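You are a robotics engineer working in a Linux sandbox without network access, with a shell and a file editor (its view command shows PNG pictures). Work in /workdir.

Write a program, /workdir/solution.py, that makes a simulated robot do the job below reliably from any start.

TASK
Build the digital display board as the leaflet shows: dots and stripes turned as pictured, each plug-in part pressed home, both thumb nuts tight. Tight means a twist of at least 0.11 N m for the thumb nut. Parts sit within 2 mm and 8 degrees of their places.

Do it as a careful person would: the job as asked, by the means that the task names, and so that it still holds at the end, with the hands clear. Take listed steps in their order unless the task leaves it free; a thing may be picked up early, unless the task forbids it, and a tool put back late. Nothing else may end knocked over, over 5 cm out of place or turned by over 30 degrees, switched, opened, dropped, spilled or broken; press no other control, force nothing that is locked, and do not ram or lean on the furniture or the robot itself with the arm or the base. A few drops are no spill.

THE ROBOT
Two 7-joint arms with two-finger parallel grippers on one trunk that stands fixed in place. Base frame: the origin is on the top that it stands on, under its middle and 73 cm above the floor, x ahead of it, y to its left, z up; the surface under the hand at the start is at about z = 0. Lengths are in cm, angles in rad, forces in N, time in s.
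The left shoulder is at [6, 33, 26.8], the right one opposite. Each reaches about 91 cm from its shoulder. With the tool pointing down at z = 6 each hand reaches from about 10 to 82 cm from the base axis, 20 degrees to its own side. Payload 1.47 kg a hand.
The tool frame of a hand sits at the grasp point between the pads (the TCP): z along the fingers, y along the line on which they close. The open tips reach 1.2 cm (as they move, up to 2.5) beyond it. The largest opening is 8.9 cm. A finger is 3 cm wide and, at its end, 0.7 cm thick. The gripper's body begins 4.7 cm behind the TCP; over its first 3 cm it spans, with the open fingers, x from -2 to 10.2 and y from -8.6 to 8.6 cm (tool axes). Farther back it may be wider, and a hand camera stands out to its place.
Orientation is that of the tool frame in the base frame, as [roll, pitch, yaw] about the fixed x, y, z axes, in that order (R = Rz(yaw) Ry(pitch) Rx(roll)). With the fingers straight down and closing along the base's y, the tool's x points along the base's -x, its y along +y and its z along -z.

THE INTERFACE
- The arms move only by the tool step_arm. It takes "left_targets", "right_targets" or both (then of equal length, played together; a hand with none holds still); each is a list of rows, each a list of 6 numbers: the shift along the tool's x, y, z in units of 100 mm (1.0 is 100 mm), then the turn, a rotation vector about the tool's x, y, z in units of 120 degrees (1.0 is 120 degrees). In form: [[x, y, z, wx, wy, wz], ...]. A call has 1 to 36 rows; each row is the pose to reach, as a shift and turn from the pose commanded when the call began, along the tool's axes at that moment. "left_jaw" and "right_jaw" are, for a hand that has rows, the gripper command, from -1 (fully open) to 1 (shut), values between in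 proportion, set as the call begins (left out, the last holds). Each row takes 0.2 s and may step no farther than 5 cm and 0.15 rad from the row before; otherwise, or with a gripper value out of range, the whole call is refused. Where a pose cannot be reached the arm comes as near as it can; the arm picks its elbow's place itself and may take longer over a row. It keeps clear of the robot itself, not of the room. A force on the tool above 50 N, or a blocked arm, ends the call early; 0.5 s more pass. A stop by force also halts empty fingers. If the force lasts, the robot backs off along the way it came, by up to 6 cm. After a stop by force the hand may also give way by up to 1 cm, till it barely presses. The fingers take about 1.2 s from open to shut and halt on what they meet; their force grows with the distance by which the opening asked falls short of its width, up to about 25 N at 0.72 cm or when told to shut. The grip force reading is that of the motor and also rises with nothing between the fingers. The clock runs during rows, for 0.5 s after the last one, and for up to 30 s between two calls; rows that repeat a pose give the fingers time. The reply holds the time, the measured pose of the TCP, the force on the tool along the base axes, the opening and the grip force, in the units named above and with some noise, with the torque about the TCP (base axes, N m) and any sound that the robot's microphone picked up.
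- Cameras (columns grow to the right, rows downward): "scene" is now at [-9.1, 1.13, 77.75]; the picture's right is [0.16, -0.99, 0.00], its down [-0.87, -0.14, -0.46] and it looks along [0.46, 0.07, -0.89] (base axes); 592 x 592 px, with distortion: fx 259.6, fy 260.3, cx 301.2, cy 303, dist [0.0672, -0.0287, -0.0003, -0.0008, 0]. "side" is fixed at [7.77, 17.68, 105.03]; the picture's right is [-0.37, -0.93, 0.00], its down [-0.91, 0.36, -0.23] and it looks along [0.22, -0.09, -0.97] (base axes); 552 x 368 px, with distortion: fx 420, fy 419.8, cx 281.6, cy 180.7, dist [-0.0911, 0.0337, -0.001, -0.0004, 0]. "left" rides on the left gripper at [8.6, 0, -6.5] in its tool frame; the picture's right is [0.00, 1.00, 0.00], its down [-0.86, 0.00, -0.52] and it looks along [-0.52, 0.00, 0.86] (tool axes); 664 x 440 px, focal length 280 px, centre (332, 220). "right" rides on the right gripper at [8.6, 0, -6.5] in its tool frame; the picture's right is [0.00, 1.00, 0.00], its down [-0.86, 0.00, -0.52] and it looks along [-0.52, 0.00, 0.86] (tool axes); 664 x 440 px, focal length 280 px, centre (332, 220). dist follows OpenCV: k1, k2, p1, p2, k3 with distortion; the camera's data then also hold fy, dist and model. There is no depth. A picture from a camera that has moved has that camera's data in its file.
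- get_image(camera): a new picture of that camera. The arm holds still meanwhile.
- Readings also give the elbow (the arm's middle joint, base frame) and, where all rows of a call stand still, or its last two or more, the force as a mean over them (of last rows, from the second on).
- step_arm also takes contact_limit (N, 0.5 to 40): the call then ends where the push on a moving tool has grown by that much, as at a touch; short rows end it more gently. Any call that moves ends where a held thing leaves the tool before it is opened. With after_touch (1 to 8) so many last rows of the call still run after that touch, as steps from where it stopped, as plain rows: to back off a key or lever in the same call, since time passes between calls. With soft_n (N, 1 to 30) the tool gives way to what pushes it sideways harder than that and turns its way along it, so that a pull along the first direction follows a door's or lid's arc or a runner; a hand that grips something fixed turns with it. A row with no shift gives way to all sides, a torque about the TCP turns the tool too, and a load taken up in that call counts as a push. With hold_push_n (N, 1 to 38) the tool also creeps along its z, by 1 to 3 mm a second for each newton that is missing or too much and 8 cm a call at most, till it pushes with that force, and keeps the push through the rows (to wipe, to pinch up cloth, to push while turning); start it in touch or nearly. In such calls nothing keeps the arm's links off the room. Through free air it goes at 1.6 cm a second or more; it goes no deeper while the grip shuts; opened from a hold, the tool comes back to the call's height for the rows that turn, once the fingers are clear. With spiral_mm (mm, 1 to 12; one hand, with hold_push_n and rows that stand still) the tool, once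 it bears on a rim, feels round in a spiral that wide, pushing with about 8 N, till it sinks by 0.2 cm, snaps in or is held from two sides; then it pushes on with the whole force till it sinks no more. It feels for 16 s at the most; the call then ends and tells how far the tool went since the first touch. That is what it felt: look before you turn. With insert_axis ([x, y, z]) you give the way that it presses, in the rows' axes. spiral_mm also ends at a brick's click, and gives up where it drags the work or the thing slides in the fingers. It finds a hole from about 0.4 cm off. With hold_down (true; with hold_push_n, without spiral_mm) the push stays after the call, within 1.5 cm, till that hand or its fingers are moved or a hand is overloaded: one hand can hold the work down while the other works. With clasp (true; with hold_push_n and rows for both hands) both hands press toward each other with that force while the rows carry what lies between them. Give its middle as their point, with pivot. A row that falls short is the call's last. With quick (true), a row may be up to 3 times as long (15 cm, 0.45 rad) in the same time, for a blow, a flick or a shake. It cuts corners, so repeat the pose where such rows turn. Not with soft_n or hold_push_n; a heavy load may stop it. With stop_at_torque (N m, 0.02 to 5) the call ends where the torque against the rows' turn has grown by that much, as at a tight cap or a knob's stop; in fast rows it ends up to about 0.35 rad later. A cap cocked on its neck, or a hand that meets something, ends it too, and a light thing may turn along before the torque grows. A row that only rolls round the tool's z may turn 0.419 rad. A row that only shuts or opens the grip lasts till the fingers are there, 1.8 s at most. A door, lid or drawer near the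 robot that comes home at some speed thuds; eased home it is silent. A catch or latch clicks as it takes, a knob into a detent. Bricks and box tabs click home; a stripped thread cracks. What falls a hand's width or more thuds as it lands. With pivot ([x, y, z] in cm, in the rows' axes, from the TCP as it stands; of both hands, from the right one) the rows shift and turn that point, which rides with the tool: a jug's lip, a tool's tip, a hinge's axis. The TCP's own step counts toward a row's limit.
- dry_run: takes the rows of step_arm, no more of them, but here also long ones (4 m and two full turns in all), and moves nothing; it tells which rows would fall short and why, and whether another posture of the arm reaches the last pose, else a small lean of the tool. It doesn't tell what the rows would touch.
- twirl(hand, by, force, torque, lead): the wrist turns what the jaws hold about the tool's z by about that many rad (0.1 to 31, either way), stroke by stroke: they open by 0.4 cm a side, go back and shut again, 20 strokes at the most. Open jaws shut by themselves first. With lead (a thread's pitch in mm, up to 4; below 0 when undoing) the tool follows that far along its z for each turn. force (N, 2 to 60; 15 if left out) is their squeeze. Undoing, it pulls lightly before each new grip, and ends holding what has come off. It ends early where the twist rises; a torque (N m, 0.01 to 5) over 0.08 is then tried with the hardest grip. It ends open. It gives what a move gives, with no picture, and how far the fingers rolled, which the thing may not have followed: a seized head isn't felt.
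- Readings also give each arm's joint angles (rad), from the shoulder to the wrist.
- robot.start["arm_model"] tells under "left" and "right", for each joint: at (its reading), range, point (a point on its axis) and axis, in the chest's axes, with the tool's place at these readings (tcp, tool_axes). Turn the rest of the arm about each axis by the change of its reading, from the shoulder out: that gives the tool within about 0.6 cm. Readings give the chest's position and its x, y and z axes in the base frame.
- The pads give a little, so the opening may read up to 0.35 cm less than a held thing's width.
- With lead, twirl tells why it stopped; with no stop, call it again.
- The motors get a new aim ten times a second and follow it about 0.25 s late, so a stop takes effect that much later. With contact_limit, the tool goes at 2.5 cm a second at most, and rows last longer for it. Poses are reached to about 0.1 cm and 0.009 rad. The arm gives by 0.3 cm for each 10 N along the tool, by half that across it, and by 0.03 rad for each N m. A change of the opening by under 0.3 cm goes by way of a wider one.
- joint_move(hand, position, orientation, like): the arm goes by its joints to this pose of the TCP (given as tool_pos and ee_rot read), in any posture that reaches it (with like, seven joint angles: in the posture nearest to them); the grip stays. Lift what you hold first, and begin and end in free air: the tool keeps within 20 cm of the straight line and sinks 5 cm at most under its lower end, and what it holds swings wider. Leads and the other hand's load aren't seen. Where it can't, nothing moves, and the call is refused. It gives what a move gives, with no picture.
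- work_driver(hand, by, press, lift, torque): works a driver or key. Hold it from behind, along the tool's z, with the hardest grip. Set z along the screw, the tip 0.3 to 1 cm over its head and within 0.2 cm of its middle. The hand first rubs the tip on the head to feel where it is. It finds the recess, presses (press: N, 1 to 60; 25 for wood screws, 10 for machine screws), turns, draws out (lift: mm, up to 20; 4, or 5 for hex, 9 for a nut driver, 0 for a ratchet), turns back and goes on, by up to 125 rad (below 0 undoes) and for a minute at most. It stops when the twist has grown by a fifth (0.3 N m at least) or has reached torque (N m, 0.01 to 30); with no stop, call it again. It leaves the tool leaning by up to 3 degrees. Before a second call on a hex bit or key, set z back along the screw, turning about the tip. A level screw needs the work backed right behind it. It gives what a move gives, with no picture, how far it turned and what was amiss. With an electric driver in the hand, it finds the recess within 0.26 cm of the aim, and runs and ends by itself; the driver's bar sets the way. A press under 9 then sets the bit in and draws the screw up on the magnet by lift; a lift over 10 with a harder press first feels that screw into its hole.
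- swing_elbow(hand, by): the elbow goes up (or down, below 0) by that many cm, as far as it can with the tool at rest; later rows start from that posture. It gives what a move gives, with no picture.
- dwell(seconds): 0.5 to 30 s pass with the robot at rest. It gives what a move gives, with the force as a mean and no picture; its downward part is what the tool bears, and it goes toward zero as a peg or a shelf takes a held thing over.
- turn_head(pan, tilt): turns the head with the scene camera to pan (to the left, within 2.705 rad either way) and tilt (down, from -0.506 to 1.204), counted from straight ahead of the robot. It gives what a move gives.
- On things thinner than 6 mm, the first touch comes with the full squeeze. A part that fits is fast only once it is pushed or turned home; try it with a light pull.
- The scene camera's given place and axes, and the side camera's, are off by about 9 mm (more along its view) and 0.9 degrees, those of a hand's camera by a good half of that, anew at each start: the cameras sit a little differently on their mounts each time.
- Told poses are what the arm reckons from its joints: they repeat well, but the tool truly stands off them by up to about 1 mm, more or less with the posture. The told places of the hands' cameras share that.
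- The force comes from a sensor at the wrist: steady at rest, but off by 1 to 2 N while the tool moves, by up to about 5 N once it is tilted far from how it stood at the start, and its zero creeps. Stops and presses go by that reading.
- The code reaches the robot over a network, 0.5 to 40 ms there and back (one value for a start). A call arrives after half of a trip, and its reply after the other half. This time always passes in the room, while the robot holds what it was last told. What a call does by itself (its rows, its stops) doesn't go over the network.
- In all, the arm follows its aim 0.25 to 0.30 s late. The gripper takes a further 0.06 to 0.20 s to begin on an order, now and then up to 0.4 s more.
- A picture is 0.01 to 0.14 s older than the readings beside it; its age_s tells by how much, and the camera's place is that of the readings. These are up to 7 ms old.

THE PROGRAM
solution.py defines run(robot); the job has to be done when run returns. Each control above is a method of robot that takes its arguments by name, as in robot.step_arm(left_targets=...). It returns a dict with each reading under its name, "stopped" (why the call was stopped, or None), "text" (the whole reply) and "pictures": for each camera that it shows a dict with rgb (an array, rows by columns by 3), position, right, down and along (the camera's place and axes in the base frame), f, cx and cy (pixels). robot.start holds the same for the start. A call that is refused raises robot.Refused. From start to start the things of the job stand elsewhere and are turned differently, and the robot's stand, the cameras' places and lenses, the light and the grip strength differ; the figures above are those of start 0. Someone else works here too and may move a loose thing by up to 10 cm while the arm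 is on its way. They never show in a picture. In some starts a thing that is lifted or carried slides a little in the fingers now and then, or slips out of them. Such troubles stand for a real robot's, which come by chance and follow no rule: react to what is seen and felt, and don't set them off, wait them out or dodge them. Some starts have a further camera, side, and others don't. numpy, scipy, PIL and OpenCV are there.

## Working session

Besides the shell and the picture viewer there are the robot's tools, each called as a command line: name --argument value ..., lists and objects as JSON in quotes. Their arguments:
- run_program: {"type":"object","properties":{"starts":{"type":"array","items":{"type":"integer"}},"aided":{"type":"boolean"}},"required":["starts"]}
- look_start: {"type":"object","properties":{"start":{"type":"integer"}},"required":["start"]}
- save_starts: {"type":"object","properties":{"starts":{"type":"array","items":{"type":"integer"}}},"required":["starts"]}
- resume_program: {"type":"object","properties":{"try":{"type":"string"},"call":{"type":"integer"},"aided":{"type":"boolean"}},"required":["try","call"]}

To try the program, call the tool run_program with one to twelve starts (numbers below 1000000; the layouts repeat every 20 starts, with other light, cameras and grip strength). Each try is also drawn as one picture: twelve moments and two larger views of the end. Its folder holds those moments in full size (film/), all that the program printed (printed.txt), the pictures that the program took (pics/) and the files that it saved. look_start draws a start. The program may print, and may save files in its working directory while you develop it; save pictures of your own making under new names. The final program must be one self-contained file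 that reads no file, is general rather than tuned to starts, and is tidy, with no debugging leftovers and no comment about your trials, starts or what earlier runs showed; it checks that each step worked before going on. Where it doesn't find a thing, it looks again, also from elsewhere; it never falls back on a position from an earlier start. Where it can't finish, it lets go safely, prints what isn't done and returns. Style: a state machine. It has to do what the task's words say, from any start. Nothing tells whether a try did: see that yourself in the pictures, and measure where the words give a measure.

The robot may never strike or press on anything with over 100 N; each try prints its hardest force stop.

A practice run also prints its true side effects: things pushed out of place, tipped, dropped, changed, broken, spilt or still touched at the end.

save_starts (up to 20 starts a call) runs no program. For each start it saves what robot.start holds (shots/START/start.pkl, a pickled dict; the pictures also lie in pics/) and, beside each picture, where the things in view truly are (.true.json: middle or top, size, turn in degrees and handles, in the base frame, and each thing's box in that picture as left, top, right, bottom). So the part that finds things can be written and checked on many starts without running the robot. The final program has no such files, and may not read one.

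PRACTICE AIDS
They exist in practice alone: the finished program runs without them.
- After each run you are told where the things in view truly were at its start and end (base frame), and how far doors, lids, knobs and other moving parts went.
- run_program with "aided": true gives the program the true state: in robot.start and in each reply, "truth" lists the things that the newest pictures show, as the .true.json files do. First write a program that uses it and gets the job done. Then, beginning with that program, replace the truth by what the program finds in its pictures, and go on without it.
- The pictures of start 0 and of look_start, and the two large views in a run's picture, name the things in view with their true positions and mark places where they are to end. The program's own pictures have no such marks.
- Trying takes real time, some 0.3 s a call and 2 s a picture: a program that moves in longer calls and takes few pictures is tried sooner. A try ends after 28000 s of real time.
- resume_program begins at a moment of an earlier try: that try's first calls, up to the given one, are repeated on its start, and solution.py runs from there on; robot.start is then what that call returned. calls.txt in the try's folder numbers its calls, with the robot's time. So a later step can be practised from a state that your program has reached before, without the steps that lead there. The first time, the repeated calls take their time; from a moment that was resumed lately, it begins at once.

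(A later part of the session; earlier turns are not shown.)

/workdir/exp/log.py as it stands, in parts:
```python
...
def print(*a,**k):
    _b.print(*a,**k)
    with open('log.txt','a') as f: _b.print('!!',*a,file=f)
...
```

View /workdir/v/m.png

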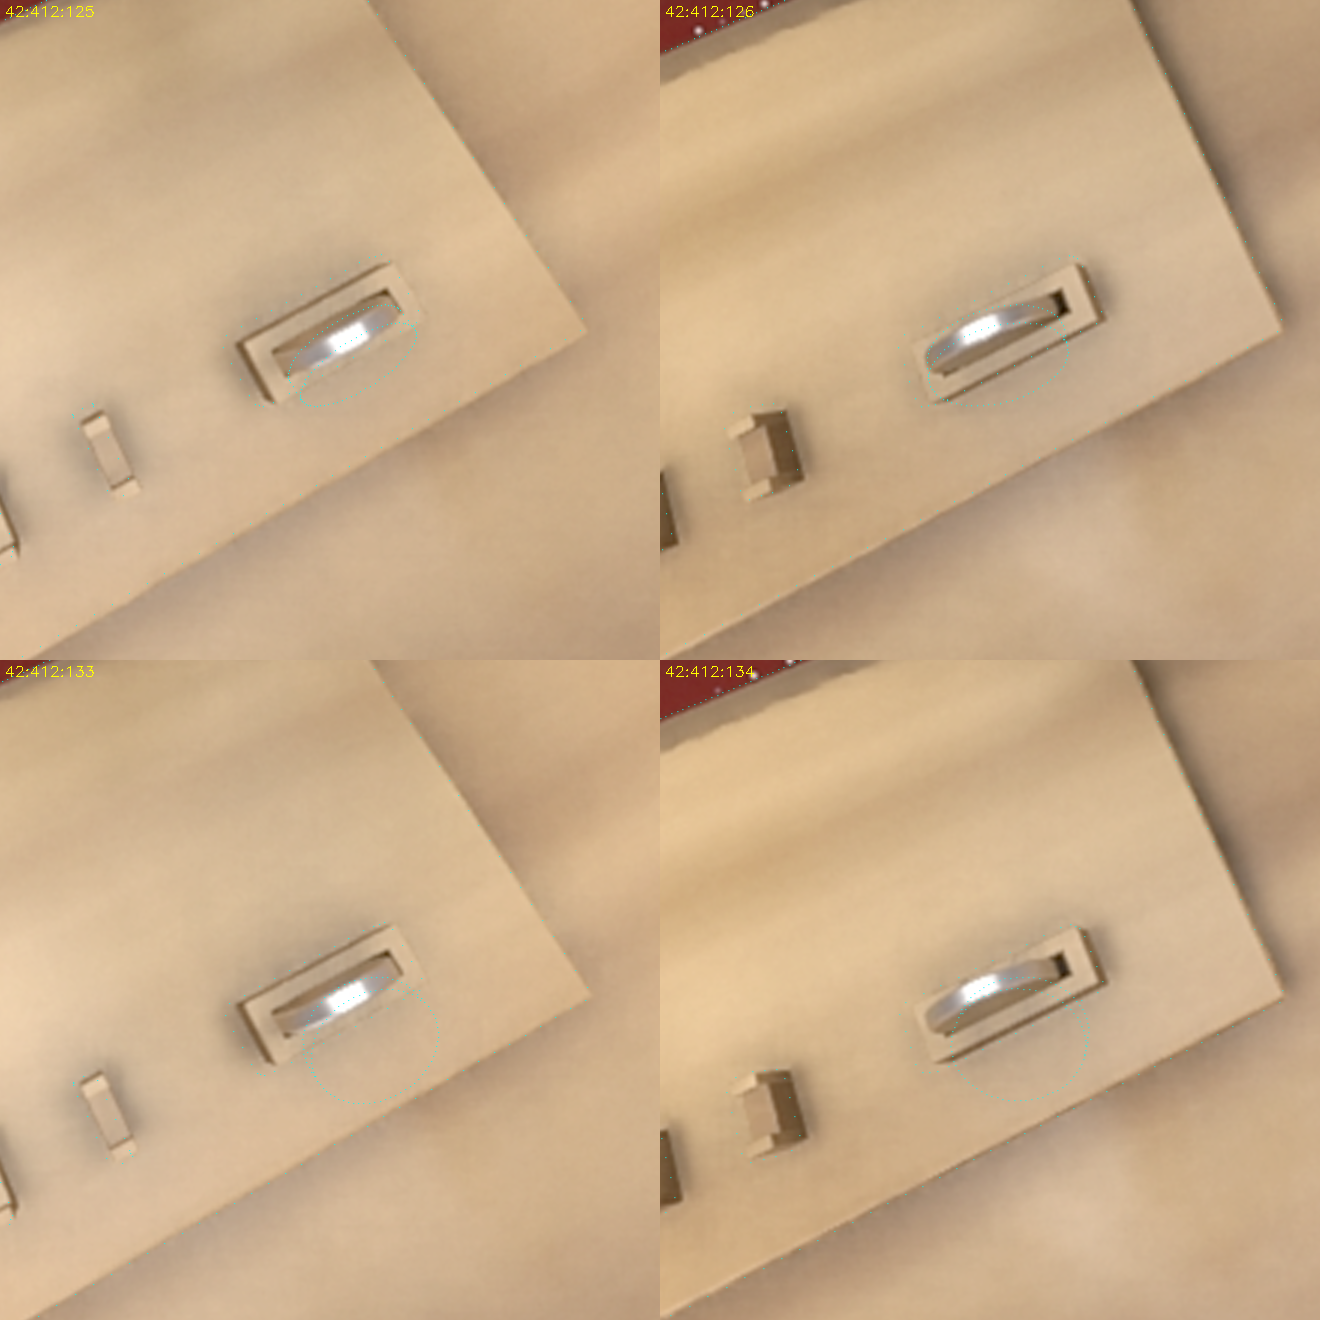

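```bash
cd /workdir && cat src/f_fit.py && sed -n 1,110p src/e_view.py
```

```text
# ----------------------------------------------------------------------------
# Fitting shapes to pictures
# ----------------------------------------------------------------------------

RANDOM = np.random.default_rng(0)


def nudged(T, centre, moves):
    """The pose T after each of the moves: a shift and a rotation vector about the centre, in base axes."""
    moves = np.atleast_2d(moves)
    turns = Rotation.from_rotvec(moves[:, 3:]).as_matrix()
    poses = np.tile(np.eye(4), (len(moves), 1, 1))
    poses[:, :3, :3] = turns @ T[:3, :3]
    poses[:, :3, 3] = turns @ (T[:3, 3] - centre) + centre + moves[:, :3]
    return poses


def likeness(views, shape, poses, step, shaded=False):
    """How much better than the ground behind it the shape explains the pictures at each pose, and its area in them.

    With `shaded`, faces that the shape itself hides are left out; that is slower.
    """
    points, areas, paints = shape.skin(step)
    poses = np.reshape(poses, (-1, 4, 4))
    score, area, whole = np.zeros((3, len(poses)))
    batch = 1 + 60000 // len(points)
    for some in (slice(i, i + batch) for i in range(0, len(poses), batch)):
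        looks = look_of(paints, poses[some, 2, :3] @ unit(areas).T) * (BLIND + 1)
        for view in views:
            local = (inv(view.eye) @ poses[some]).astype(np.float32)
            seen = points @ local[:, :3, :3].transpose(0, 2, 1) + local[:, None, :3, 3]
            eyes = -np.einsum("nab,na->nb", local[:, :3, :3], local[:, :3, 3])
            weight = np.maximum(0, eyes @ areas.T - np.sum(areas * points, 1)) * view.camera.focal ** 2 / np.maximum(seen[..., 2], 3) ** 3
            if shaded:
                weight *= [~shape.hides(points, eye) for eye in eyes]
            at = view.offsets(view.pixels(seen))
            bins = view.bins.ravel()[at]
            score[some] += np.sum(weight * (view.ground.ravel()[at] - COSTS.ravel()[looks + bins]), 1)
            area[some] += np.sum(weight * (bins != BLIND), 1)
            whole[some] += weight.sum(1)
    return score, np.maximum(area, whole / 2)


def climb(score, T, centre, play, rounds=8, tries=100):
    """The best pose near T, found by drawing poses ever closer round the best ones so far."""
    mean, cover = np.zeros(6), play.T @ play
    for _ in range(rounds):
        moves = np.vstack([mean, RANDOM.multivariate_normal(mean, cover, tries)])
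        best = moves[np.argsort(-score(nudged(T, centre, moves)))[:tries // 8]]
        cover = 0.3 * cover + 0.7 * (best - mean).T @ (best - mean) / len(best)
        mean = best.mean(0)
    return nudged(T, centre, mean)[0]


class Outline:
    """The edges of a shape as they are found in a picture, within `reach` pixels of where its pose puts them."""

    def __init__(self, view, shape, T, reach, others=(), among=None, with_print=False):
        self.view = view
        points, steps, one, two, paints, printed = shape.edges
        eye = apply(inv(T), view.eye[:3, 3])
        first, second = np.sum(one * (eye - points), 1) > 0, np.sum(two * (eye - points), 1) > 0
        keep = ((first ^ second) | (first & second & (paints[:, 0] != paints[:, 1]))) & (~printed | (with_print or reach < 2.5))
        keep &= among(points) if among else view.sees(apply(T, points))
        for blocker, place, grow in [(shape, T, -0.005), *[(*other, 0.08) for other in others]]:
            keep[keep] = ~blocker.hides(apply(inv(place) @ T, points[keep]), apply(inv(place), view.eye[:3, 3]), grow)
        self.points = points[keep]
        self.pixels = view.project(apply(T, self.points))
        along = view.project(apply(T, self.points + steps[keep])) - self.pixels
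        self.normals = unit(along)[:, ::-1] * [1, -1]
        self.lengths = np.minimum(np.linalg.norm(along, axis=1), 4)
        self.weights, self.slopes = self.lengths, np.zeros((0, 1))
        if keep.any():
            self._search(unit(along), reach)

    def _search(self, along, reach):
        across = np.arange(-reach - 1, reach + 1.1, 0.5)
        line = self.pixels[:, None] + across[:, None] * self.normals[:, None]
        lines = [(line + k * along[:, None]).astype(np.float32) for k in (-1, 0, 1)]
        profile = sum(cv2.remap(self.view.smooth, places, None, cv2.INTER_LINEAR).astype(np.float32) for places in lines)
        slope = self.slopes = np.linalg.norm(profile[:, 2:] - profile[:, :-2], axis=2) / (profile[:, 1:-1].mean((1, 2)) + 90)[:, None]
        peaks = slope[:, 1:-1] * (slope[:, 1:-1] >= np.maximum(slope[:, 2:], slope[:, :-2]))
        i = (peaks * np.exp(-0.5 * (across[2:-2] / reach) ** 2)).argmax(1)
        rows = np.arange(len(i))
        before, top, after = (slope[rows, i + k] for k in range(3))
        offset = across[2 + i] + np.clip(0.25 * (before - after) / np.minimum(before - 2 * top + after, -1e-6), -0.5, 0.5)
        self.pixels = self.pixels + offset[:, None] * self.normals
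        self.weights = self.lengths * np.clip((peaks[rows, i] - 0.03) / 0.08, 0, 1)

    def misses(self, T):
        return np.sum((self.view.project(apply(T, self.points)) - self.pixels) * self.normals, 1)


def share_found(outlines, poses):
    found = sum(outline.weights @ np.exp(-outline.misses(T) ** 2) for outline, T in zip(outlines, poses))
    return found / (sum(outline.lengths.sum() for outline in outlines) + 1e-6)


def descend(misses, weights, spread, scale, guess=0):
    """The values, each about zero within its spread, that make the misses least. Misses over `scale` count little."""
    spread = np.asarray(spread, float)
    guess = guess + np.zeros(len(spread))
    start = misses(guess)
    slopes = np.stack([(misses(guess + 1e-3 * row) - start) / 1e-3 for row in np.diag(spread)], 1)
    x = guess / spread
    start = start - slopes @ x
    for _ in range(5):
        trust = 0.1 * weights / (scale ** 2 + (start + slopes @ x) ** 2)
        x = -np.linalg.solve((slopes.T * trust) @ slopes + np.eye(len(x)), (slopes.T * trust) @ start)
    return x * spread


def snug(views, shape, T, play, reaches=(3, 2, 1.5), others=(), among=None):
    """The pose near T at which the edges fit best, and the share of the edges that are found there."""
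    start, centre, x = T, apply(T, shape.centre), 0
    for reach in reaches:
        outlines = [Outline(view, shape, T, reach, others, among) for view in views]

        def misses(values):
            moved = nudged(start, centre, values @ play)[0]
            return np.concatenate([outline.misses(moved) for outline in outlines])

        x = descend(misses, np.concatenate([outline.weights for outline in outlines]), np.ones(len(play)), reach / 4, x)
        T = nudged(start, centre, x @ play)[0]
    return T, share_found(outlines, [T] * len(outlines))


def lined_up(views, shape, T, span, others=()):
    """The pose T shifted over the table, by up to the span, to where the most of its edges lie on edges in the pictures."""
    shifts = np.stack(np.meshgrid(*[np.linspace(-span, span, 25)] * 2), -1).reshape(-1, 2)
    scores = np.zeros(len(shifts))
    for view in views:
        outline = Outline(view, shape, T, 16, others, with_print=True)
        rates = np.array([outline.misses(shifted(T, 0.1 * axis)) - outline.misses(T) for axis in (X, Y)]) / 0.1
        plain = np.clip((outline.slopes - 0.03) / 0.15, 0, 1)
        at = np.clip(np.round(2 * shifts @ rates + (plain.shape[1] - 1) / 2), 0, plain.shape[1] - 1).astype(int)
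        scores += plain[np.arange(len(plain)), at] @ outline.lengths
    return shifted(T, np.r_[shifts[scores.argmax()], 0])


def level(shift, turn):
    """The play of a thing that stays flat on the table: each row is a likely move, as `nudged` takes it."""
    return np.diag([shift, shift, 0, 0, 0, turn])[[0, 1, 5]]


def free(shift, turn):
    return np.diag([shift] * 3 + [turn] * 3)


def difference(a, b):
    """The shift and the rotation vector that lead from the pose b to a, in base axes."""
    return np.r_[a[:3, 3] - b[:3, 3], rotvec(a[:3, :3] @ b[:3, :3].T)]


def calibrate(camera, views, board):
    """Find how the camera truly sits, from pictures that show the fingers and the board with the hand turned different ways.

    Returns the board's pose, and the least share of edges found on the board or the fingers.
    """
    sightings, shares = [], []
    for view in views:
        T = climb(lambda poses: likeness([view], BOARD, poses, 0.5)[0], board, board[:3, 3], level(1.2, 0.04))
        T = climb(lambda poses: likeness([view], BOARD, poses, 0.4)[0], T, T[:3, 3], np.diag([0.2, 0.2, 0.5, 0.015, 0.015, 0.01]), 6, 60)
        T, share = snug([view], BOARD, T, free(0.3, 0.02), (5, 3, 2, 1.5))
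        sightings.append(inv(view.eye) @ T)
        shares.append(share)
    fingers = [Shape(finger_solids(view.opening), 0.08) for view in views]
    spread = np.r_[free(0.4, 0.006).diagonal(), 1, 1, 0.04]
    x = np.zeros(len(spread))
    for reach in (0, 9, 6, 4, 2.5, 1.5, 1.5):
        outlines = [Outline(view, shape, view.tool, reach, among=lambda p: p[:, 2] > fingertip(view.opening) - 2.8)
                    for view, shape in zip(views, fingers) if reach]

        def misses(values):
            camera.error, place = twist(values[:6]), board @ twist(np.r_[values[6:8], 0, 0, 0, values[8]])
            apart = [difference(view.eye @ T, place) / free(0.05, 0.002).diagonal() * (reach + 1) / 12 for view, T in zip(views, sightings)]
            return np.concatenate(apart + [outline.misses(outline.view.tool) for outline in outlines])

        weights = np.concatenate([np.full(6 * len(views), 90)] + [outline.weights / 3 for outline in outlines])
        x = descend(misses, weights, spread, (reach + 1) / 4 if reach else 3, x)
        misses(x)
    for view in views:
        view.develop()
    return board @ twist(np.r_[x[6:8], 0, 0, 0, x[8]]), min(np.median(shares), share_found(outlines, [view.tool for view in views]))

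# ----------------------------------------------------------------------------
# Pictures
# ----------------------------------------------------------------------------

# How each paint looks: mean and spread of log red/green, log green/blue and log brightness against the table nearby.
LOOKS = {
    "wood": [(0.25, 0.29, 0.0, 0.03, 0.04, 0.08, 0.97), (0.22, 0.21, -0.03, 0.03, 0.05, 0.14, 0.03)],
    "pine": [(0.23, 0.31, 0.02, 0.03, 0.04, 0.11, 1.0)],
    "pink": [(0.39, -0.05, 0.08, 0.03, 0.03, 0.1, 1.0)],
    "green": [(-0.41, 0.29, -0.43, 0.07, 0.04, 0.1, 0.49), (-0.58, 0.38, -0.44, 0.06, 0.04, 0.1, 0.31),
              (-0.23, 0.18, -0.32, 0.08, 0.05, 0.19, 0.2)],
    "navy": [(-0.2, -0.3, -0.33, 0.04, 0.04, 0.11, 0.52), (-0.11, -0.22, -0.36, 0.04, 0.04, 0.12, 0.48)],
    "paper": [(0.03, 0.02, 0.25, 0.04, 0.04, 0.2, 1.0)],
    "print": [(0.03, 0.02, 0.25, 0.04, 0.04, 0.2, 0.5), (-0.3, 0.2, -0.3, 0.3, 0.2, 0.4, 0.5)],
    "black": [(0.05, -0.01, -0.62, 0.03, 0.03, 0.17, 0.79), (0.18, 0.15, -0.44, 0.04, 0.06, 0.31, 0.16),
              (0.06, 0.02, -0.13, 0.03, 0.03, 0.33, 0.06)],
    "face": [(0.07, 0.02, -0.6, 0.04, 0.04, 0.16, 0.67), (0.08, 0.05, 0.07, 0.03, 0.03, 0.35, 0.33)],
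    "white": [(0.06, 0.04, 0.49, 0.03, 0.03, 0.14, 0.87), (0.06, 0.03, -0.35, 0.03, 0.03, 0.33, 0.13)],
    "grey": [(0.07, 0.02, 0.38, 0.03, 0.04, 0.17, 0.84), (0.0, -0.08, 0.12, 0.04, 0.04, 0.31, 0.16)],
    "text": [(0.04, 0.02, 0.02, 0.02, 0.03, 0.17, 0.76), (0.05, 0.0, -0.51, 0.03, 0.03, 0.16, 0.24)],
    "red": [(0.95, 0.14, -0.35, 0.08, 0.06, 0.13, 0.6), (0.61, 0.13, -0.11, 0.17, 0.11, 0.22, 0.4)],
    "yellow": [(0.2, 0.94, 0.13, 0.03, 0.14, 0.12, 0.71), (0.17, 0.58, 0.27, 0.05, 0.18, 0.15, 0.29)],
    "orange": [(0.41, 0.79, 0.04, 0.04, 0.14, 0.13, 0.76), (0.32, 0.42, 0.16, 0.04, 0.09, 0.18, 0.24)],
    "blue": [(-0.29, -0.52, -0.25, 0.08, 0.05, 0.14, 0.45), (-0.11, -0.39, -0.05, 0.07, 0.08, 0.2, 0.23),
             (0.06, -0.16, 0.16, 0.08, 0.13, 0.25, 0.14), (-0.02, -0.56, -0.15, 0.1, 0.07, 0.15, 0.18)],
    "brown": [(0.54, 0.21, -0.43, 0.07, 0.06, 0.14, 0.64), (0.28, 0.11, 0.0, 0.09, 0.07, 0.19, 0.36)],
    "stripe": [(0.06, 0.0, 0.45, 0.04, 0.05, 0.15, 0.92), (0.0, -0.18, 0.13, 0.04, 0.07, 0.25, 0.08)],
    "metal": [(0.06, 0.01, 0.31, 0.04, 0.04, 0.2, 0.68), (0.17, 0.16, 0.12, 0.03, 0.05, 0.21, 0.27),
              (-0.06, -0.02, -0.08, 0.07, 0.09, 0.29, 0.05)],
    "lid": [(0.2, 0.14, 0.14, 0.04, 0.07, 0.15, 0.52), (0.07, -0.01, 0.41, 0.03, 0.05, 0.18, 0.48)],
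    "nylon": [(0.07, 0.04, 0.4, 0.03, 0.04, 0.14, 0.7), (0.12, 0.12, 0.31, 0.03, 0.04, 0.19, 0.3)],
    "wire": [(0.2, 0.15, -0.07, 0.04, 0.06, 0.22, 0.55), (0.08, 0.01, 0.39, 0.04, 0.05, 0.23, 0.29),
             (0.12, -0.1, -0.2, 0.1, 0.1, 0.24, 0.16)],
    "mirror": [(0.16, 0.2, 0.32, 0.03, 0.03, 0.13, 0.6), (0.16, 0.2, 0.32, 0.03, 0.03, 0.13, 0.3),
               (0.09, 0.04, 0.42, 0.03, 0.04, 0.13, 0.1)],
    "brass": [(0.25, 0.66, -0.09, 0.03, 0.08, 0.21, 0.79), (0.05, 0.29, 0.55, 0.05, 0.22, 0.14, 0.21)],
    "knurl": [(0.37, 0.9, -0.2, 0.03, 0.13, 0.13, 0.57), (0.24, 0.45, 0.16, 0.04, 0.16, 0.13, 0.43)],
    "glass": [(1.05, 0.16, -1.33, 0.02, 0.07, 0.16, 0.5), (0.92, 0.11, -1.1, 0.1, 0.09, 0.24, 0.2),
              (0.56, 0.04, -1.2, 0.13, 0.05, 0.22, 0.3)],
    "hole": [(0.05, 0.06, -0.11, 0.03, 0.04, 0.47, 0.77), (0.26, 0.73, -0.39, 0.05, 0.15, 0.29, 0.23)],
    "pit": [(0.05, -0.01, -1.05, 0.03, 0.03, 0.38, 0.91), (0.57, -0.08, -0.74, 0.11, 0.03, 0.35, 0.09)],
    "pins": [(0.16, 0.14, -0.16, 0.03, 0.04, 0.29, 0.55), (0.12, 0.05, -0.58, 0.04, 0.05, 0.25, 0.1),
             (0.25, 0.3, -0.05, 0.04, 0.06, 0.19, 0.1), (0.06, 0.02, 0.42, 0.04, 0.04, 0.22, 0.2), (0.08, 0.05, 0.9, 0.04, 0.05, 0.22, 0.05)],
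}
PAINTS = list(LOOKS)
# Shade darkens a paint, tints it like the table and blurs its hue. Odds of each depth of it on level, slanted and upright faces:
SHADES, SHADE_BLURS = (np.outer([0, 0.25, 0.5, 0.75, 1, 1.25], change) for change in ([0.11, 0.13, -0.7], [0.06, 0.06, 0]))
SHADE_ODDS = np.array([[0.85, 0.1, 0.03, 0.012, 0.005, 0.003], [0.3, 0.3, 0.2, 0.12, 0.06, 0.02], [0.03, 0.08, 0.17, 0.3, 0.3, 0.12]])
# The large surfaces by which the light is judged (table, foam, board, fixture): mean look and spread of the hue.
GROUNDS = np.float32([[0.25, 0.3, 0, 0.035, 0.04], [0.39, -0.04, 0.06, 0.04, 0.04], [-0.45, 0.33, -0.45, 0.16, 0.08], [-0.16, -0.26, -0.38, 0.07, 0.06]])

# Colours are binned, more finely near that of the table; the last bin stands for pixels that tell nothing.
BINS = np.array([44, 44, 28])
BIN_MIDDLE, BIN_SCALE, BIN_STEP = np.array([0.2, 0.2, -0.3]), np.array([0.2, 0.2, 1.0]), np.array([0.1, 0.11, 0.085])
BLIND = BINS.prod()


def colour_bins(features):
    index = np.clip(np.arcsinh((features - BIN_MIDDLE) / BIN_SCALE) / BIN_STEP + BINS / 2, 0, BINS - 1).astype(np.uint16)
    return ((index[..., 0] * BINS[1] + index[..., 1]) * BINS[2] + index[..., 2]).astype(np.uint16)


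def paint_costs():
    """For each paint, slope of the face and colour bin, how unlikely the face is to look like that."""
    scales = [BIN_MIDDLE[i] + BIN_SCALE[i] * np.sinh((np.arange(BINS[i]) + 0.5 - BINS[i] / 2) * BIN_STEP[i]) for i in range(3)]
    table = np.zeros((len(PAINTS), len(SHADE_ODDS), BLIND + 1), np.float32)
    for rows, blobs in zip(table, LOOKS.values()):
        blobs = np.array(blobs)
        means, spreads = blobs[:, :3] + SHADES[:, None], np.hypot(blobs[:, 3:6], SHADE_BLURS[:, None])
        bells = [np.exp(-0.5 * ((scales[i] - means[..., i, None]) / spreads[..., i, None]) ** 2) / spreads[..., i, None] for i in range(3)]
        density = np.einsum("k,ska,skb,skc->sabc", blobs[:, 6], *bells).reshape(len(SHADES), -1)
        rows[:, :-1] = -np.log(SHADE_ODDS @ density + 3)
    return table.reshape(-1, BLIND + 1)


COSTS = paint_costs()


def look_of(paints, upward):
    """The rows of COSTS for paints on faces whose normals have these upward parts."""
    return 3 * paints + (upward < 0.85) + (upward < 0.3)


def log_colour(rgb):
    r, g, b = cv2.split(np.log(cv2.GaussianBlur(rgb.astype(np.float32), (0, 0), 0.6) + 8))
    return cv2.merge([r - g, g - b, (r + 2 * g + b) / 4])


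def colour_cast(colour):
    """By how much a picture's hues are off, going by the table, the paper and the other large surfaces."""
    chroma = colour[::5, ::5, :2][colour[::5, ::5, 2] > np.log(55)]
    hues = np.arange(-1.2, 1.21, 0.02)
    counts = np.histogram2d(*chroma.T, [hues, hues])[0].astype(np.float32)
    grid = np.stack(np.meshgrid(hues[20:-20], hues[20:-20], indexing="ij"), -1)
    surfaces = np.vstack([GROUNDS, LOOKS["paper"][0][:5]])
    odds = np.exp(-0.5 * (((grid[:, :, None] - surfaces[:, :2]) / surfaces[:, 3:]) ** 2).sum(3)) @ [60, 10, 8, 8, 35]
    fit = cv2.matchTemplate(counts, np.log1p(odds).astype(np.float32), cv2.TM_CCORR)
    casts = grid[:len(fit), :len(fit)] + 0.41
    cast = casts.reshape(-1, 2)[np.argmax(fit * np.exp(-np.sum(casts ** 2, 2)))]
    table = np.linalg.norm(chroma - GROUNDS[0, :2] - cast, axis=1) < 0.08
    return np.float32(np.median(chroma[table], axis=0) - GROUNDS[0, :2] if table.any() else cast)


def told_pose(picture):
    axes = np.array([picture["right"], picture["down"], picture["along"]], float).T
    return pose(picture["position"], Rotation.from_matrix(axes).as_matrix())


class Camera:
```

```bash
cd /workdir && grep -H "review cell" runs/04[02]_start*/log.txt runs/038_start*/log.txt | grep -v 042_start412 | cut -c6-150; echo; for f in runs/042_start*/log.txt runs/038_start*/log.txt; do grep -E "\. (spiral|press)" $f | sed "s|^|${f:5:12}|"; done | cut -c1-90; for f in runs/042_start*/log.txt runs/038_start*/log.txt; do awk '/SEAT /{k=$5" "$6} / \. push on/{print k,$4,$5}' $f; done | awk '{k=$1; if($1=="red"||$1=="yellow")k="cap"; v=$(NF-1); n[k]++; if(!(k in mn)||v<mn[k])mn[k]=v; if(!(k in mx)||v>mx[k])mx[k]=v; if($NF=="False")f[k]++} END{for(k in n)print k,n[k],mn[k],mx[k],"nosnap",f[k]+0}'
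```

```text
042_start400/log.txt:  . review cell -> cell [ 29.81 -28.59   1.85] up -0.02 yaw -90 m 1.8 s 0.74 l 1 moved [-0.01  0.05 -0.15]
042_start401/log.txt:  . review cell -> cell [ 24.73 -33.63   1.93] up -0.00 yaw -90 m 2.3 s 0.80 l 1 moved [-0.1   0.03  0.04]
042_start402/log.txt:  . review cell -> cell [ 19.7  -38.66   1.82] up 0.13 yaw -92 m 2.5 s 0.67 l 1 moved [-0.01 -0.   -0.15]
042_start407/log.txt:  . review cell -> cell [ 23.64 -41.96   1.92] up -0.00 yaw -90 m 2.4 s 0.73 l 1 moved [ 0.05 -0.02 -0.06]
042_start408/log.txt:  . review cell -> cell [ 28.99 -32.74   1.92] up -0.01 yaw -91 m 2.5 s 0.73 l 1 moved [-0.01 -0.02 -0.08]
042_start409/log.txt:  . review cell -> cell [ 20.95 -34.06   1.91] up 0.01 yaw -92 m 2.4 s 0.65 l 1 moved [ 0.1   0.01 -0.08]
042_start411/log.txt:  . review cell -> cell [ 29.84 -28.63   1.99] up -0.02 yaw -90 m 1.7 s 0.68 l 1 moved [-0.01  0.01 -0.01]
042_start413/log.txt:  . review cell -> cell [ 29.68 -42.33   1.88] up -0.01 yaw -97 m 1.4 s 0.69 l 1 moved [ 0.02  0.03 -0.08]
042_start416/log.txt:  . review cell -> cell [ 19.75 -38.7    1.91] up 0.08 yaw -91 m 2.5 s 0.69 l 1 moved [ 0.02 -0.02 -0.02]
042_start417/log.txt:  . review cell -> cell [ 21.34 -30.79   1.86] up -0.01 yaw -106 m 1.9 s 0.73 l 1 moved [ 0.17  0.01 -0.17]
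042_start418/log.txt:  . review cell -> cell [ 29.62 -38.61   1.99] up 0.19 yaw -92 m 2.4 s 0.48 l 1 moved [-0.2   0.02 -0.01]
038_start302/log.txt:  . review cell -> cell [ 19.71 -38.64   1.97] up 0.07 yaw -92 m 2.4 s 0.74 l 1 moved [0.02 0.08 0.03]
038_start303/log.txt:  . review cell -> cell [ 19.48 -40.9    2.  ] up 0.02 yaw -94 m 2.6 s 0.73 l 1 moved [-0.2  -0.    0.13]
038_start304/log.txt:  . review cell -> cell [ 32.06 -34.42   1.88] up -0.00 yaw -88 m 1.1 s 0.72 l 1 moved [ 0.02 -0.04  0.03]
038_start305/log.txt:  . review cell -> cell [ 22.74 -29.36   1.99] up -0.02 yaw -69 m 2.2 s 0.77 l 1 moved [ 0.31  0.11 -0.02]
038_start306/log.txt:  . review cell -> cell [ 29.79 -33.69   1.94] up -0.00 yaw -90 m 1.3 s 0.78 l 1 moved [-0.02 -0.09 -0.06]
038_start307/log.txt:  . review cell -> cell [ 23.63 -41.96   1.96] up -0.01 yaw -90 m 1.7 s 0.75 l 1 moved [-0.07  0.03 -0.04]
038_start310/log.txt:  . review cell -> cell [ 31.43 -35.     1.96] up -0.02 yaw -106 m 0.9 s 0.64 l 1 moved [ 0.03 -0.01  0.03]
038_start314/log.txt:  . review cell -> cell [ 28.94 -31.21   1.86] up -0.01 yaw -85 m 2.0 s 0.75 l 1 moved [ 0.05  0.04 -0.14]
038_start315/log.txt:  . review cell -> cell [ 25.98 -40.6    1.95] up 0.00 yaw -90 m 1.7 s 0.64 l 1 moved [ 0.01 -0.11 -0.06]
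038_start316/log.txt:  . review cell -> cell [ 19.74 -38.66   1.88] up 0.07 yaw -91 m 2.5 s 0.72 l 1 moved [ 0.02  0.02 -0.03]
038_start317/log.txt:  . review cell -> cell [ 34.78 -20.77  -0.05] up -0.81 yaw 179 m 1.8 s 0.00 l 1 moved [-0.65 -0.18 -1.21]
038_start317/log.txt:  . review cell -> cell [ 30.93 -19.16  -2.26] up -0.32 yaw -119 m -2.6 s 0.00 l 1 moved [ 0.19 -0.05 -2.24]
038_start317/log.txt:  . review cell -> cell [ 27.6  -17.91   0.16] up -1.00 yaw 159 m -1.5 s 0.30 l 0 moved [-0.05  0.29  0.  ]
038_start317/log.txt:  . review cell -> cell [ 27.29 -18.34   0.16] up -1.00 yaw -177 m -1.9 s 0.00 l 0 moved [-0.23 -0.19  0.  ]
038_start317/log.txt:  . review cell -> cell [ 21.17 -30.84   2.01] up 0.03 yaw -107 m 2.7 s 0.73 l 1 moved [ 0.37 -0.2  -0.16]
038_start319/log.txt:  . review cell -> cell [ 21.22 -34.84  -3.82] up -0.72 yaw -145 m 0.4 s 0.00 l 1 moved [-0.95 -1.79 -7.33]
038_start319/log.txt:  . review cell -> cell [ 19.66 -37.44   1.94] up 0.15 yaw -103 m 2.1 s 0.61 l 1 moved [ 0.1  -0.   -0.15]

042_start400  . spiral 0.02 [0.   0.02] True
042_start400  . spiral 0.01 [-0.   -0.02] True
042_start400  . spiral 0.05 [-0.09  0.  ] True
042_start400  . spiral -0.04 [0.  0.1] True
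042_start401  . spiral 0.06 [-0.02 -0.07] True
042_start401  . spiral 0.01 [ 0.04 -0.04] True
042_start401  . spiral 0.02 [-0.01 -0.05] True
042_start401  . spiral 0.04 [-0.01 -0.02] True
042_start401  . spiral 0.01 [-0.04 -0.07] True
042_start401  . spiral -0.1 [-0.11 -0.07] True
042_start401  . spiral -0.03 [ 0.   -0.03] True
042_start401  . press 0.03
042_start401  . press 0.02
042_start401  . press -0.04
042_start401  . press 0.06
042_start402  . spiral -0.0 [ 0.02 -0.09] True
042_start402  . spiral -0.02 [0.02 0.12] True
042_start402  . spiral -0.02 [-0.09 -0.05] True
042_start402  . spiral -0.1 [-0.01  0.04] True
042_start402  . spiral -0.05 [ 0.02 -0.03] True
042_start402  . press -0.04
042_start402  . press 0.0
042_start407  . spiral -0.04 [ 0.01 -0.03] True
042_start407  . spiral 0.02 [-0.01  0.01] True
042_start407  . spiral -0.02 [-0.01 -0.05] True
042_start407  . spiral 0.03 [-0.   -0.14] True
042_start407  . spiral -0.08 [-0.   -0.07] True
042_start408  . spiral 0.05 [ 0.01 -0.03] True
042_start408  . spiral 0.03 [ 0.04 -0.1 ] True
042_start408  . spiral 0.0 [-0.01  0.05] True
042_start408  . press 0.05
042_start408  . spiral -0.01 [0.02 0.08] True
042_start408  . press -0.02
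042_start408  . press 0.05
042_start409  . spiral -0.02 [ 0.03 -0.  ] True
042_start409  . spiral 0.01 [ 0.01 -0.1 ] True
042_start409  . spiral 0.02 [ 0.02 -0.  ] True
042_start409  . spiral 0.07 [-0.01 -0.03] True
042_start409  . spiral -0.02 [-0.03 -0.02] True
042_start409  . spiral -0.02 [ 0.01 -0.1 ] True
042_start409  . spiral -0.09 [0.13 0.03] True
042_start409  . press 0.02
042_start409  . spiral -0.05 [ 0.01 -0.01] True
042_start411  . spiral 0.04 [ 0.01 -0.06] True
042_start411  . spiral 0.03 [-0.03 -0.03] True
042_start411  . spiral 0.06 [-0.01  0.01] True
042_start411  . spiral 0.0 [ 0.03 -0.06] True
042_start411  . press 0.06
042_start412  . spiral 0.11 [ 0.04 -0.09] True
042_start412  . spiral 0.06 [-0.02 -0.06] True
042_start412  . spiral 0.01 [ 0.04 -0.05] True
042_start412  . spiral 0.05 [ 0.17 -0.04] True
042_start412  . spiral 1.32 [-0.48 -0.62] False
042_start412  . spiral 0.26 [0.   0.33] True
042_start413  . spiral 0.02 [ 0.02 -0.06] True
042_start413  . spiral -0.02 [-0.05  0.01] True
042_start413  . spiral -0.02 [ 0.05 -0.03] True
042_start413  . spiral 0.03 [ 0.01 -0.07] True
042_start413  . spiral -0.02 [-0.01  0.05] True
042_start413  . spiral -0.03 [-0.   -0.02] True
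042_start413  . spiral -0.04 [-0.05  0.  ] True
042_start413  . press 0.04
042_start416  . spiral 0.02 [-0.02  0.01] True
042_start416  . spiral 0.0 [ 0.01 -0.02] True
042_start416  . spiral -0.03 [ 0.03 -0.01] True
042_start416  . spiral -0.01 [-0.    0.01] True
042_start416  . spiral -0.07 [ 0.11 -0.2 ] True
042_start416  . press 0.03
042_start416  . press 0.08
042_start417  . spiral -0.0 [ 0.02 -0.03] True
042_start417  . spiral 0.13 [ 0.12 -0.04] True
042_start417  . spiral -0.03 [-0.02  0.04] True
042_start417  . spiral 0.0 [-0.04 -0.04] True
042_start417  . spiral -0.03 [-0.02  0.04] True
042_start417  . spiral 0.0 [0.14 0.06] True
042_start417  . spiral 0.01 [0.04 0.08] True
042_start417  . press 0.01
042_start417  . press 0.05
042_start417  . press 0.06
042_start418  . spiral 0.06 [ 0.03 -0.01] True
042_start418  . spiral 0.01 [-0.02 -0.04] True
042_start418  . spiral 0.02 [ 0.01 -0.  ] True
042_start418  . spiral 0.04 [-0.   -0.06] True
042_start418  . spiral 0.02 [0.01 0.  ] True
042_start418  . spiral -0.02 [ 0.09 -0.03] True
042_start418  . press 0.04
042_start418  . spiral -0.02 [ 0.09 -0.06] True
038_start302  . spiral 0.06 [ 0.02 -0.02] True
038_start302  . spiral -0.03 [-0.03 -0.01] True
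038_start302  . spiral 0.01 [ 0.   -0.05] True
038_start302  . spiral 0.01 [ 0.   -0.01] True
038_start302  . spiral -0.11 [ 0.04 -0.07] True
038_start302  . spiral -0.0 [ 0.21 -0.08] True
038_start302  . spiral 0.08 [ 0.14 -0.11] True
038_start303  . spiral 0.01 [ 0.07 -0.05] True
038_start303  . spiral -0.05 [-0.06 -0.06] True
038_start303  . spiral 0.03 [ 0.01 -0.08] True
038_start303  . spiral 0.01 [0.07 0.02] True
038_start303  . spiral 0.17 [-0.02  0.07] True
038_start303  . press 0.03
038_start304  . spiral 0.0 [-0.01 -0.04] True
038_start304  . spiral -0.06 [-0.05 -0.04] True
038_start304  . spiral -0.09 [ 0.1  -0.08] True
038_start304  . press 0.04
038_start304  . press 0.05
038_start305  . spiral 0.0 [-0.   -0.07] True
038_start305  . spiral 0.05 [ 0.09 -0.11] True
038_start305  . spiral 0.02 [-0.01 -0.04] True
038_start305  . spiral 0.02 [ 0.02 -0.09] True
038_start305  . spiral 0.04 [ 0.05 -0.04] True
038_start305  . spiral -0.12 [ 0.1  -0.06] True
038_start305  . spiral 0.03 [-0.02 -0.04] True
038_start305  . press 0.0
038_start305  . press 0.04
038_start306  . spiral 0.06 [-0.07 -0.01] True
038_start306  . spiral 0.04 [0.01 0.02] True
038_start306  . spiral -0.03 [-0.04  0.08] True
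038_start306  . spiral -0.22 [-0.19 -0.09] True
038_start306  . press 0.01
038_start306  . press 0.03
038_start306  . press 0.04
038_start307  . spiral -0.04 [-0.07 -0.03] True
038_start307  . spiral -0.03 [0.06 0.04] True
038_start310  . spiral 0.01 [0.01 0.  ] True
038_start310  . spiral 0.06 [-0.02  0.  ] True
038_start310  . spiral 0.03 [ 0.02 -0.07] True
038_start310  . spiral 0.03 [ 0.02 -0.  ] True
038_start310  . spiral 0.02 [ 0.01 -0.09] True
038_start310  . press 0.06
038_start310  . press 0.1
038_start310  . press 0.12
038_start314  . spiral 0.04 [ 0.04 -0.05] True
038_start314  . spiral 0.08 [-0.05  0.02] True
038_start314  . spiral 0.04 [ 0.02 -0.03] True
038_start314  . press 0.04
038_start315  . spiral -0.0 [-0.02 -0.  ] True
038_start315  . spiral 0.15 [ 0.   -0.08] True
038_start315  . spiral -0.02 [ 0.02 -0.03] True
038_start315  . spiral -0.05 [ 0.   -0.01] True
038_start315  . press 0.03
038_start315  . press 0.11
038_start316  . spiral 0.01 [-0.03 -0.04] True
038_start316  . spiral 0.02 [-0.   -0.05] True
038_start316  . spiral 0.09 [-0.01 -0.03] True
038_start316  . spiral 0.0 [-0.02 -0.01] True
038_start316  . spiral -0.0 [ 0.07 -0.07] True
038_start316  . spiral -0.09 [-0.17 -0.01] True
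038_start316  . spiral -0.0 [ 0.05 -0.01] True
038_start316  . press 0.02
038_start316  . press 0.07
038_start316  . press 0.07
038_start317  . spiral 0.03 [-0.01 -0.04] True
038_start317  . spiral 0.02 [-0.03 -0.04] True
038_start317  . spiral 0.03 [ 0.03 -0.09] True
038_start317  . spiral -0.06 [-0.   -0.03] True
038_start317  . spiral -0.03 [-0.04 -0.03] True
038_start317  . press 0.04
038_start317  . press -0.02
038_start319  . spiral 0.03 [ 0.01 -0.07] True
038_start319  . spiral 0.03 [0.03 0.  ] True
038_start319  . spiral 0.04 [ 0.03 -0.03] True
038_start319  . spiral 0.01 [ 0.01 -0.08] True
038_start319  . spiral 0.02 [-0.01  0.  ] True
038_start319  . spiral -0.1 [ 0.04 -0.16] True
038_start319  . press 0.03
038_start319  . press 0.07
038_start319  . press -0.04
038_start319  . press 0.11
038_start319  . press 0.04
cap 43 -0.34 0.04 nosnap 0
relay 14 -0.08 0.17 nosnap 0
brown 19 -0.19 0.09 nosnap 0
colon 13 -0.04 0.08 nosnap 0
long 14 -0.08 0.2 nosnap 0
short 13 -0.08 -0.0 nosnap 0
digit 33 -0.05 0.36 nosnap 0
fuse 20 -0.06 0.14 nosnap 0
buzzer 19 -0.12 0.08 nosnap 0
blue 18 -0.18 0.06 nosnap 0
```

```bash
cd /workdir && cat > /tmp/t.py <<'E'
import re,glob,numpy as np
rows=[]
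for f in sorted(glob.glob('runs/03[3-8]_start*/log.txt')+glob.glob('runs/042_start*/log.txt')):
    L=open(f).read().split('\n')
    for i,l in enumerate(L):
        m=re.match(r'  \. pins .*?\] (\[\[.*\]\]) ',l)
        if m:
            s=np.array(eval(m[1])).mean(0)
            out=''
            for k in L[i+1:i+40]:
                if k.startswith('!!'): out+=' '+k[-30:]; break
                if re.match(r'  \. (push|spiral)',k): out+=' |'+k[3:]
                if 'VERIFY' in k: break
            rows.append((np.linalg.norm(s),f[5:18],s[:2].round(2),out))
rows.sort(key=lambda r:-r[0])
print(len(rows),np.quantile([r[0] for r in rows],[.25,.5,.75,.9]).round(2))
for r in rows[:14]: print(round(r[0],2),*r[1:])
print('not in:',[(round(r[0],2),r[1]) for r in rows if 'not go in' in r[3]])
E
./py /tmp/t.py; n=$(grep -n 'blocked' runs/042_start418/log.txt | head -1 | cut -d: -f1); sed -n "$((n-8)),$((n+6))p" runs/042_start418/log.txt | cut -c1-220; grep -i -A3 "hardest\|side eff" runs/042_start418/printed.txt | head
```

```text
92 [0.04 0.07 0.1  0.15]
0.37 042_start412/ [-0.36  0.07]  | push 0.48 False | spiral 0.26 [0.   0.33] True
0.27 038_start304/ [ 0.19 -0.19]  | push 0.33 False | spiral -0.09 [ 0.1  -0.08] True
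0.25 038_start319/ [ 0.03 -0.25]  | push 0.25 False | spiral -0.1 [ 0.04 -0.16] True
0.21 042_start417/ [ 0.18 -0.1 ]  | push 0.34 False | spiral 0.0 [0.14 0.06] True
0.17 042_start412/ [-0.04 -0.17]  | push 0.25 True | push on 0.09 True
0.17 038_start303/ [ 0.16 -0.05]  nt the wrong way for this grip
0.16 038_start304/ [-0.02 -0.16]  | push 0.07 True | push on -0.12 True
0.16 042_start412/ [ 0.13 -0.09]  | push 0.4 False | spiral 0.05 [ 0.17 -0.04] True
0.15 038_start304/ [0.15 0.02]  | push 0.19 False | push on -0.08 True
0.15 042_start407/ [ 0.01 -0.15]  | push 0.05 True | push on 0.01 True
0.15 042_start401/ [0.14 0.05]  | push 0.34 False | spiral -0.1 [-0.11 -0.07] True
0.13 042_start413/ [0.09 0.1 ]  nt the wrong way for this grip
0.13 042_start412/ [-0.13  0.01]  nt the wrong way for this grip
0.12 038_start317/ [-0.01 -0.12]  | push 0.04 True | push on -0.11 True
not in: [(np.float64(0.1), '042_start412/')]
   #358 661 st l2 jaw=1.0 p=[23.85,-6.24,2.84] F=[-0.4,0.6,-0.7] w=1.28  
[83] call 358 LIFT blue capacitor 
   #359 663 st l7  p=[23.86,-6.27,5.34] F=[-0.3,0.6,-0.6] w=1.28  
[84] call 359 SET_DOWN blue capacitor 
   #360 664 st l2  p=[23.8,-6.2,11.05] F=[-0.2,0.6,-0.7] w=1.28  
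   #361 665 jo l0 dq=0.01 p=[19.86,7.82,14.72] F=[0.5,0.2,-0.6] w=1.28  
   #362 667 jo l0 dq=0.01 p=[16.18,16.88,11.0] F=[0.7,-0.6,-0.1] w=1.28  
   #363 668 st l4  p=[16.18,16.86,7.77] F=[0.6,-0.5,0.0] w=1.28  
   #364 670 st l10 lim=6 p=[16.42,17.05,7.79] F=[0.6,-0.6,0.0] w=1.28 row 1: the arm was blocked (forearm on something outside) the left forearm leant on something, up to 103 N | stops so far: 1
!! blue capacitor: the left arm did not get through: stopped in row 1 (left hand): the arm was blocked (forearm on something outside); the commanded pose is now the measured one
[85] call 364 RECOVER blue capacitor 
   #365 672 dw l0 sec=1.5 p=[16.42,17.04,7.78] F=[0.6,-0.6,-0.2] w=1.28  stops so far: 1
[86] call 365 SET_DOWN blue capacitor 
   #366 675 st l9  p=[18.52,-7.56,7.77] F=[0.3,0.0,-0.6] w=1.28  stops so far: 1
   #367 677 st l10 lim=6 p=[18.5,-7.53,4.24] F=[0.4,0.2,-0.3] w=1.28  stops so far: 1
```

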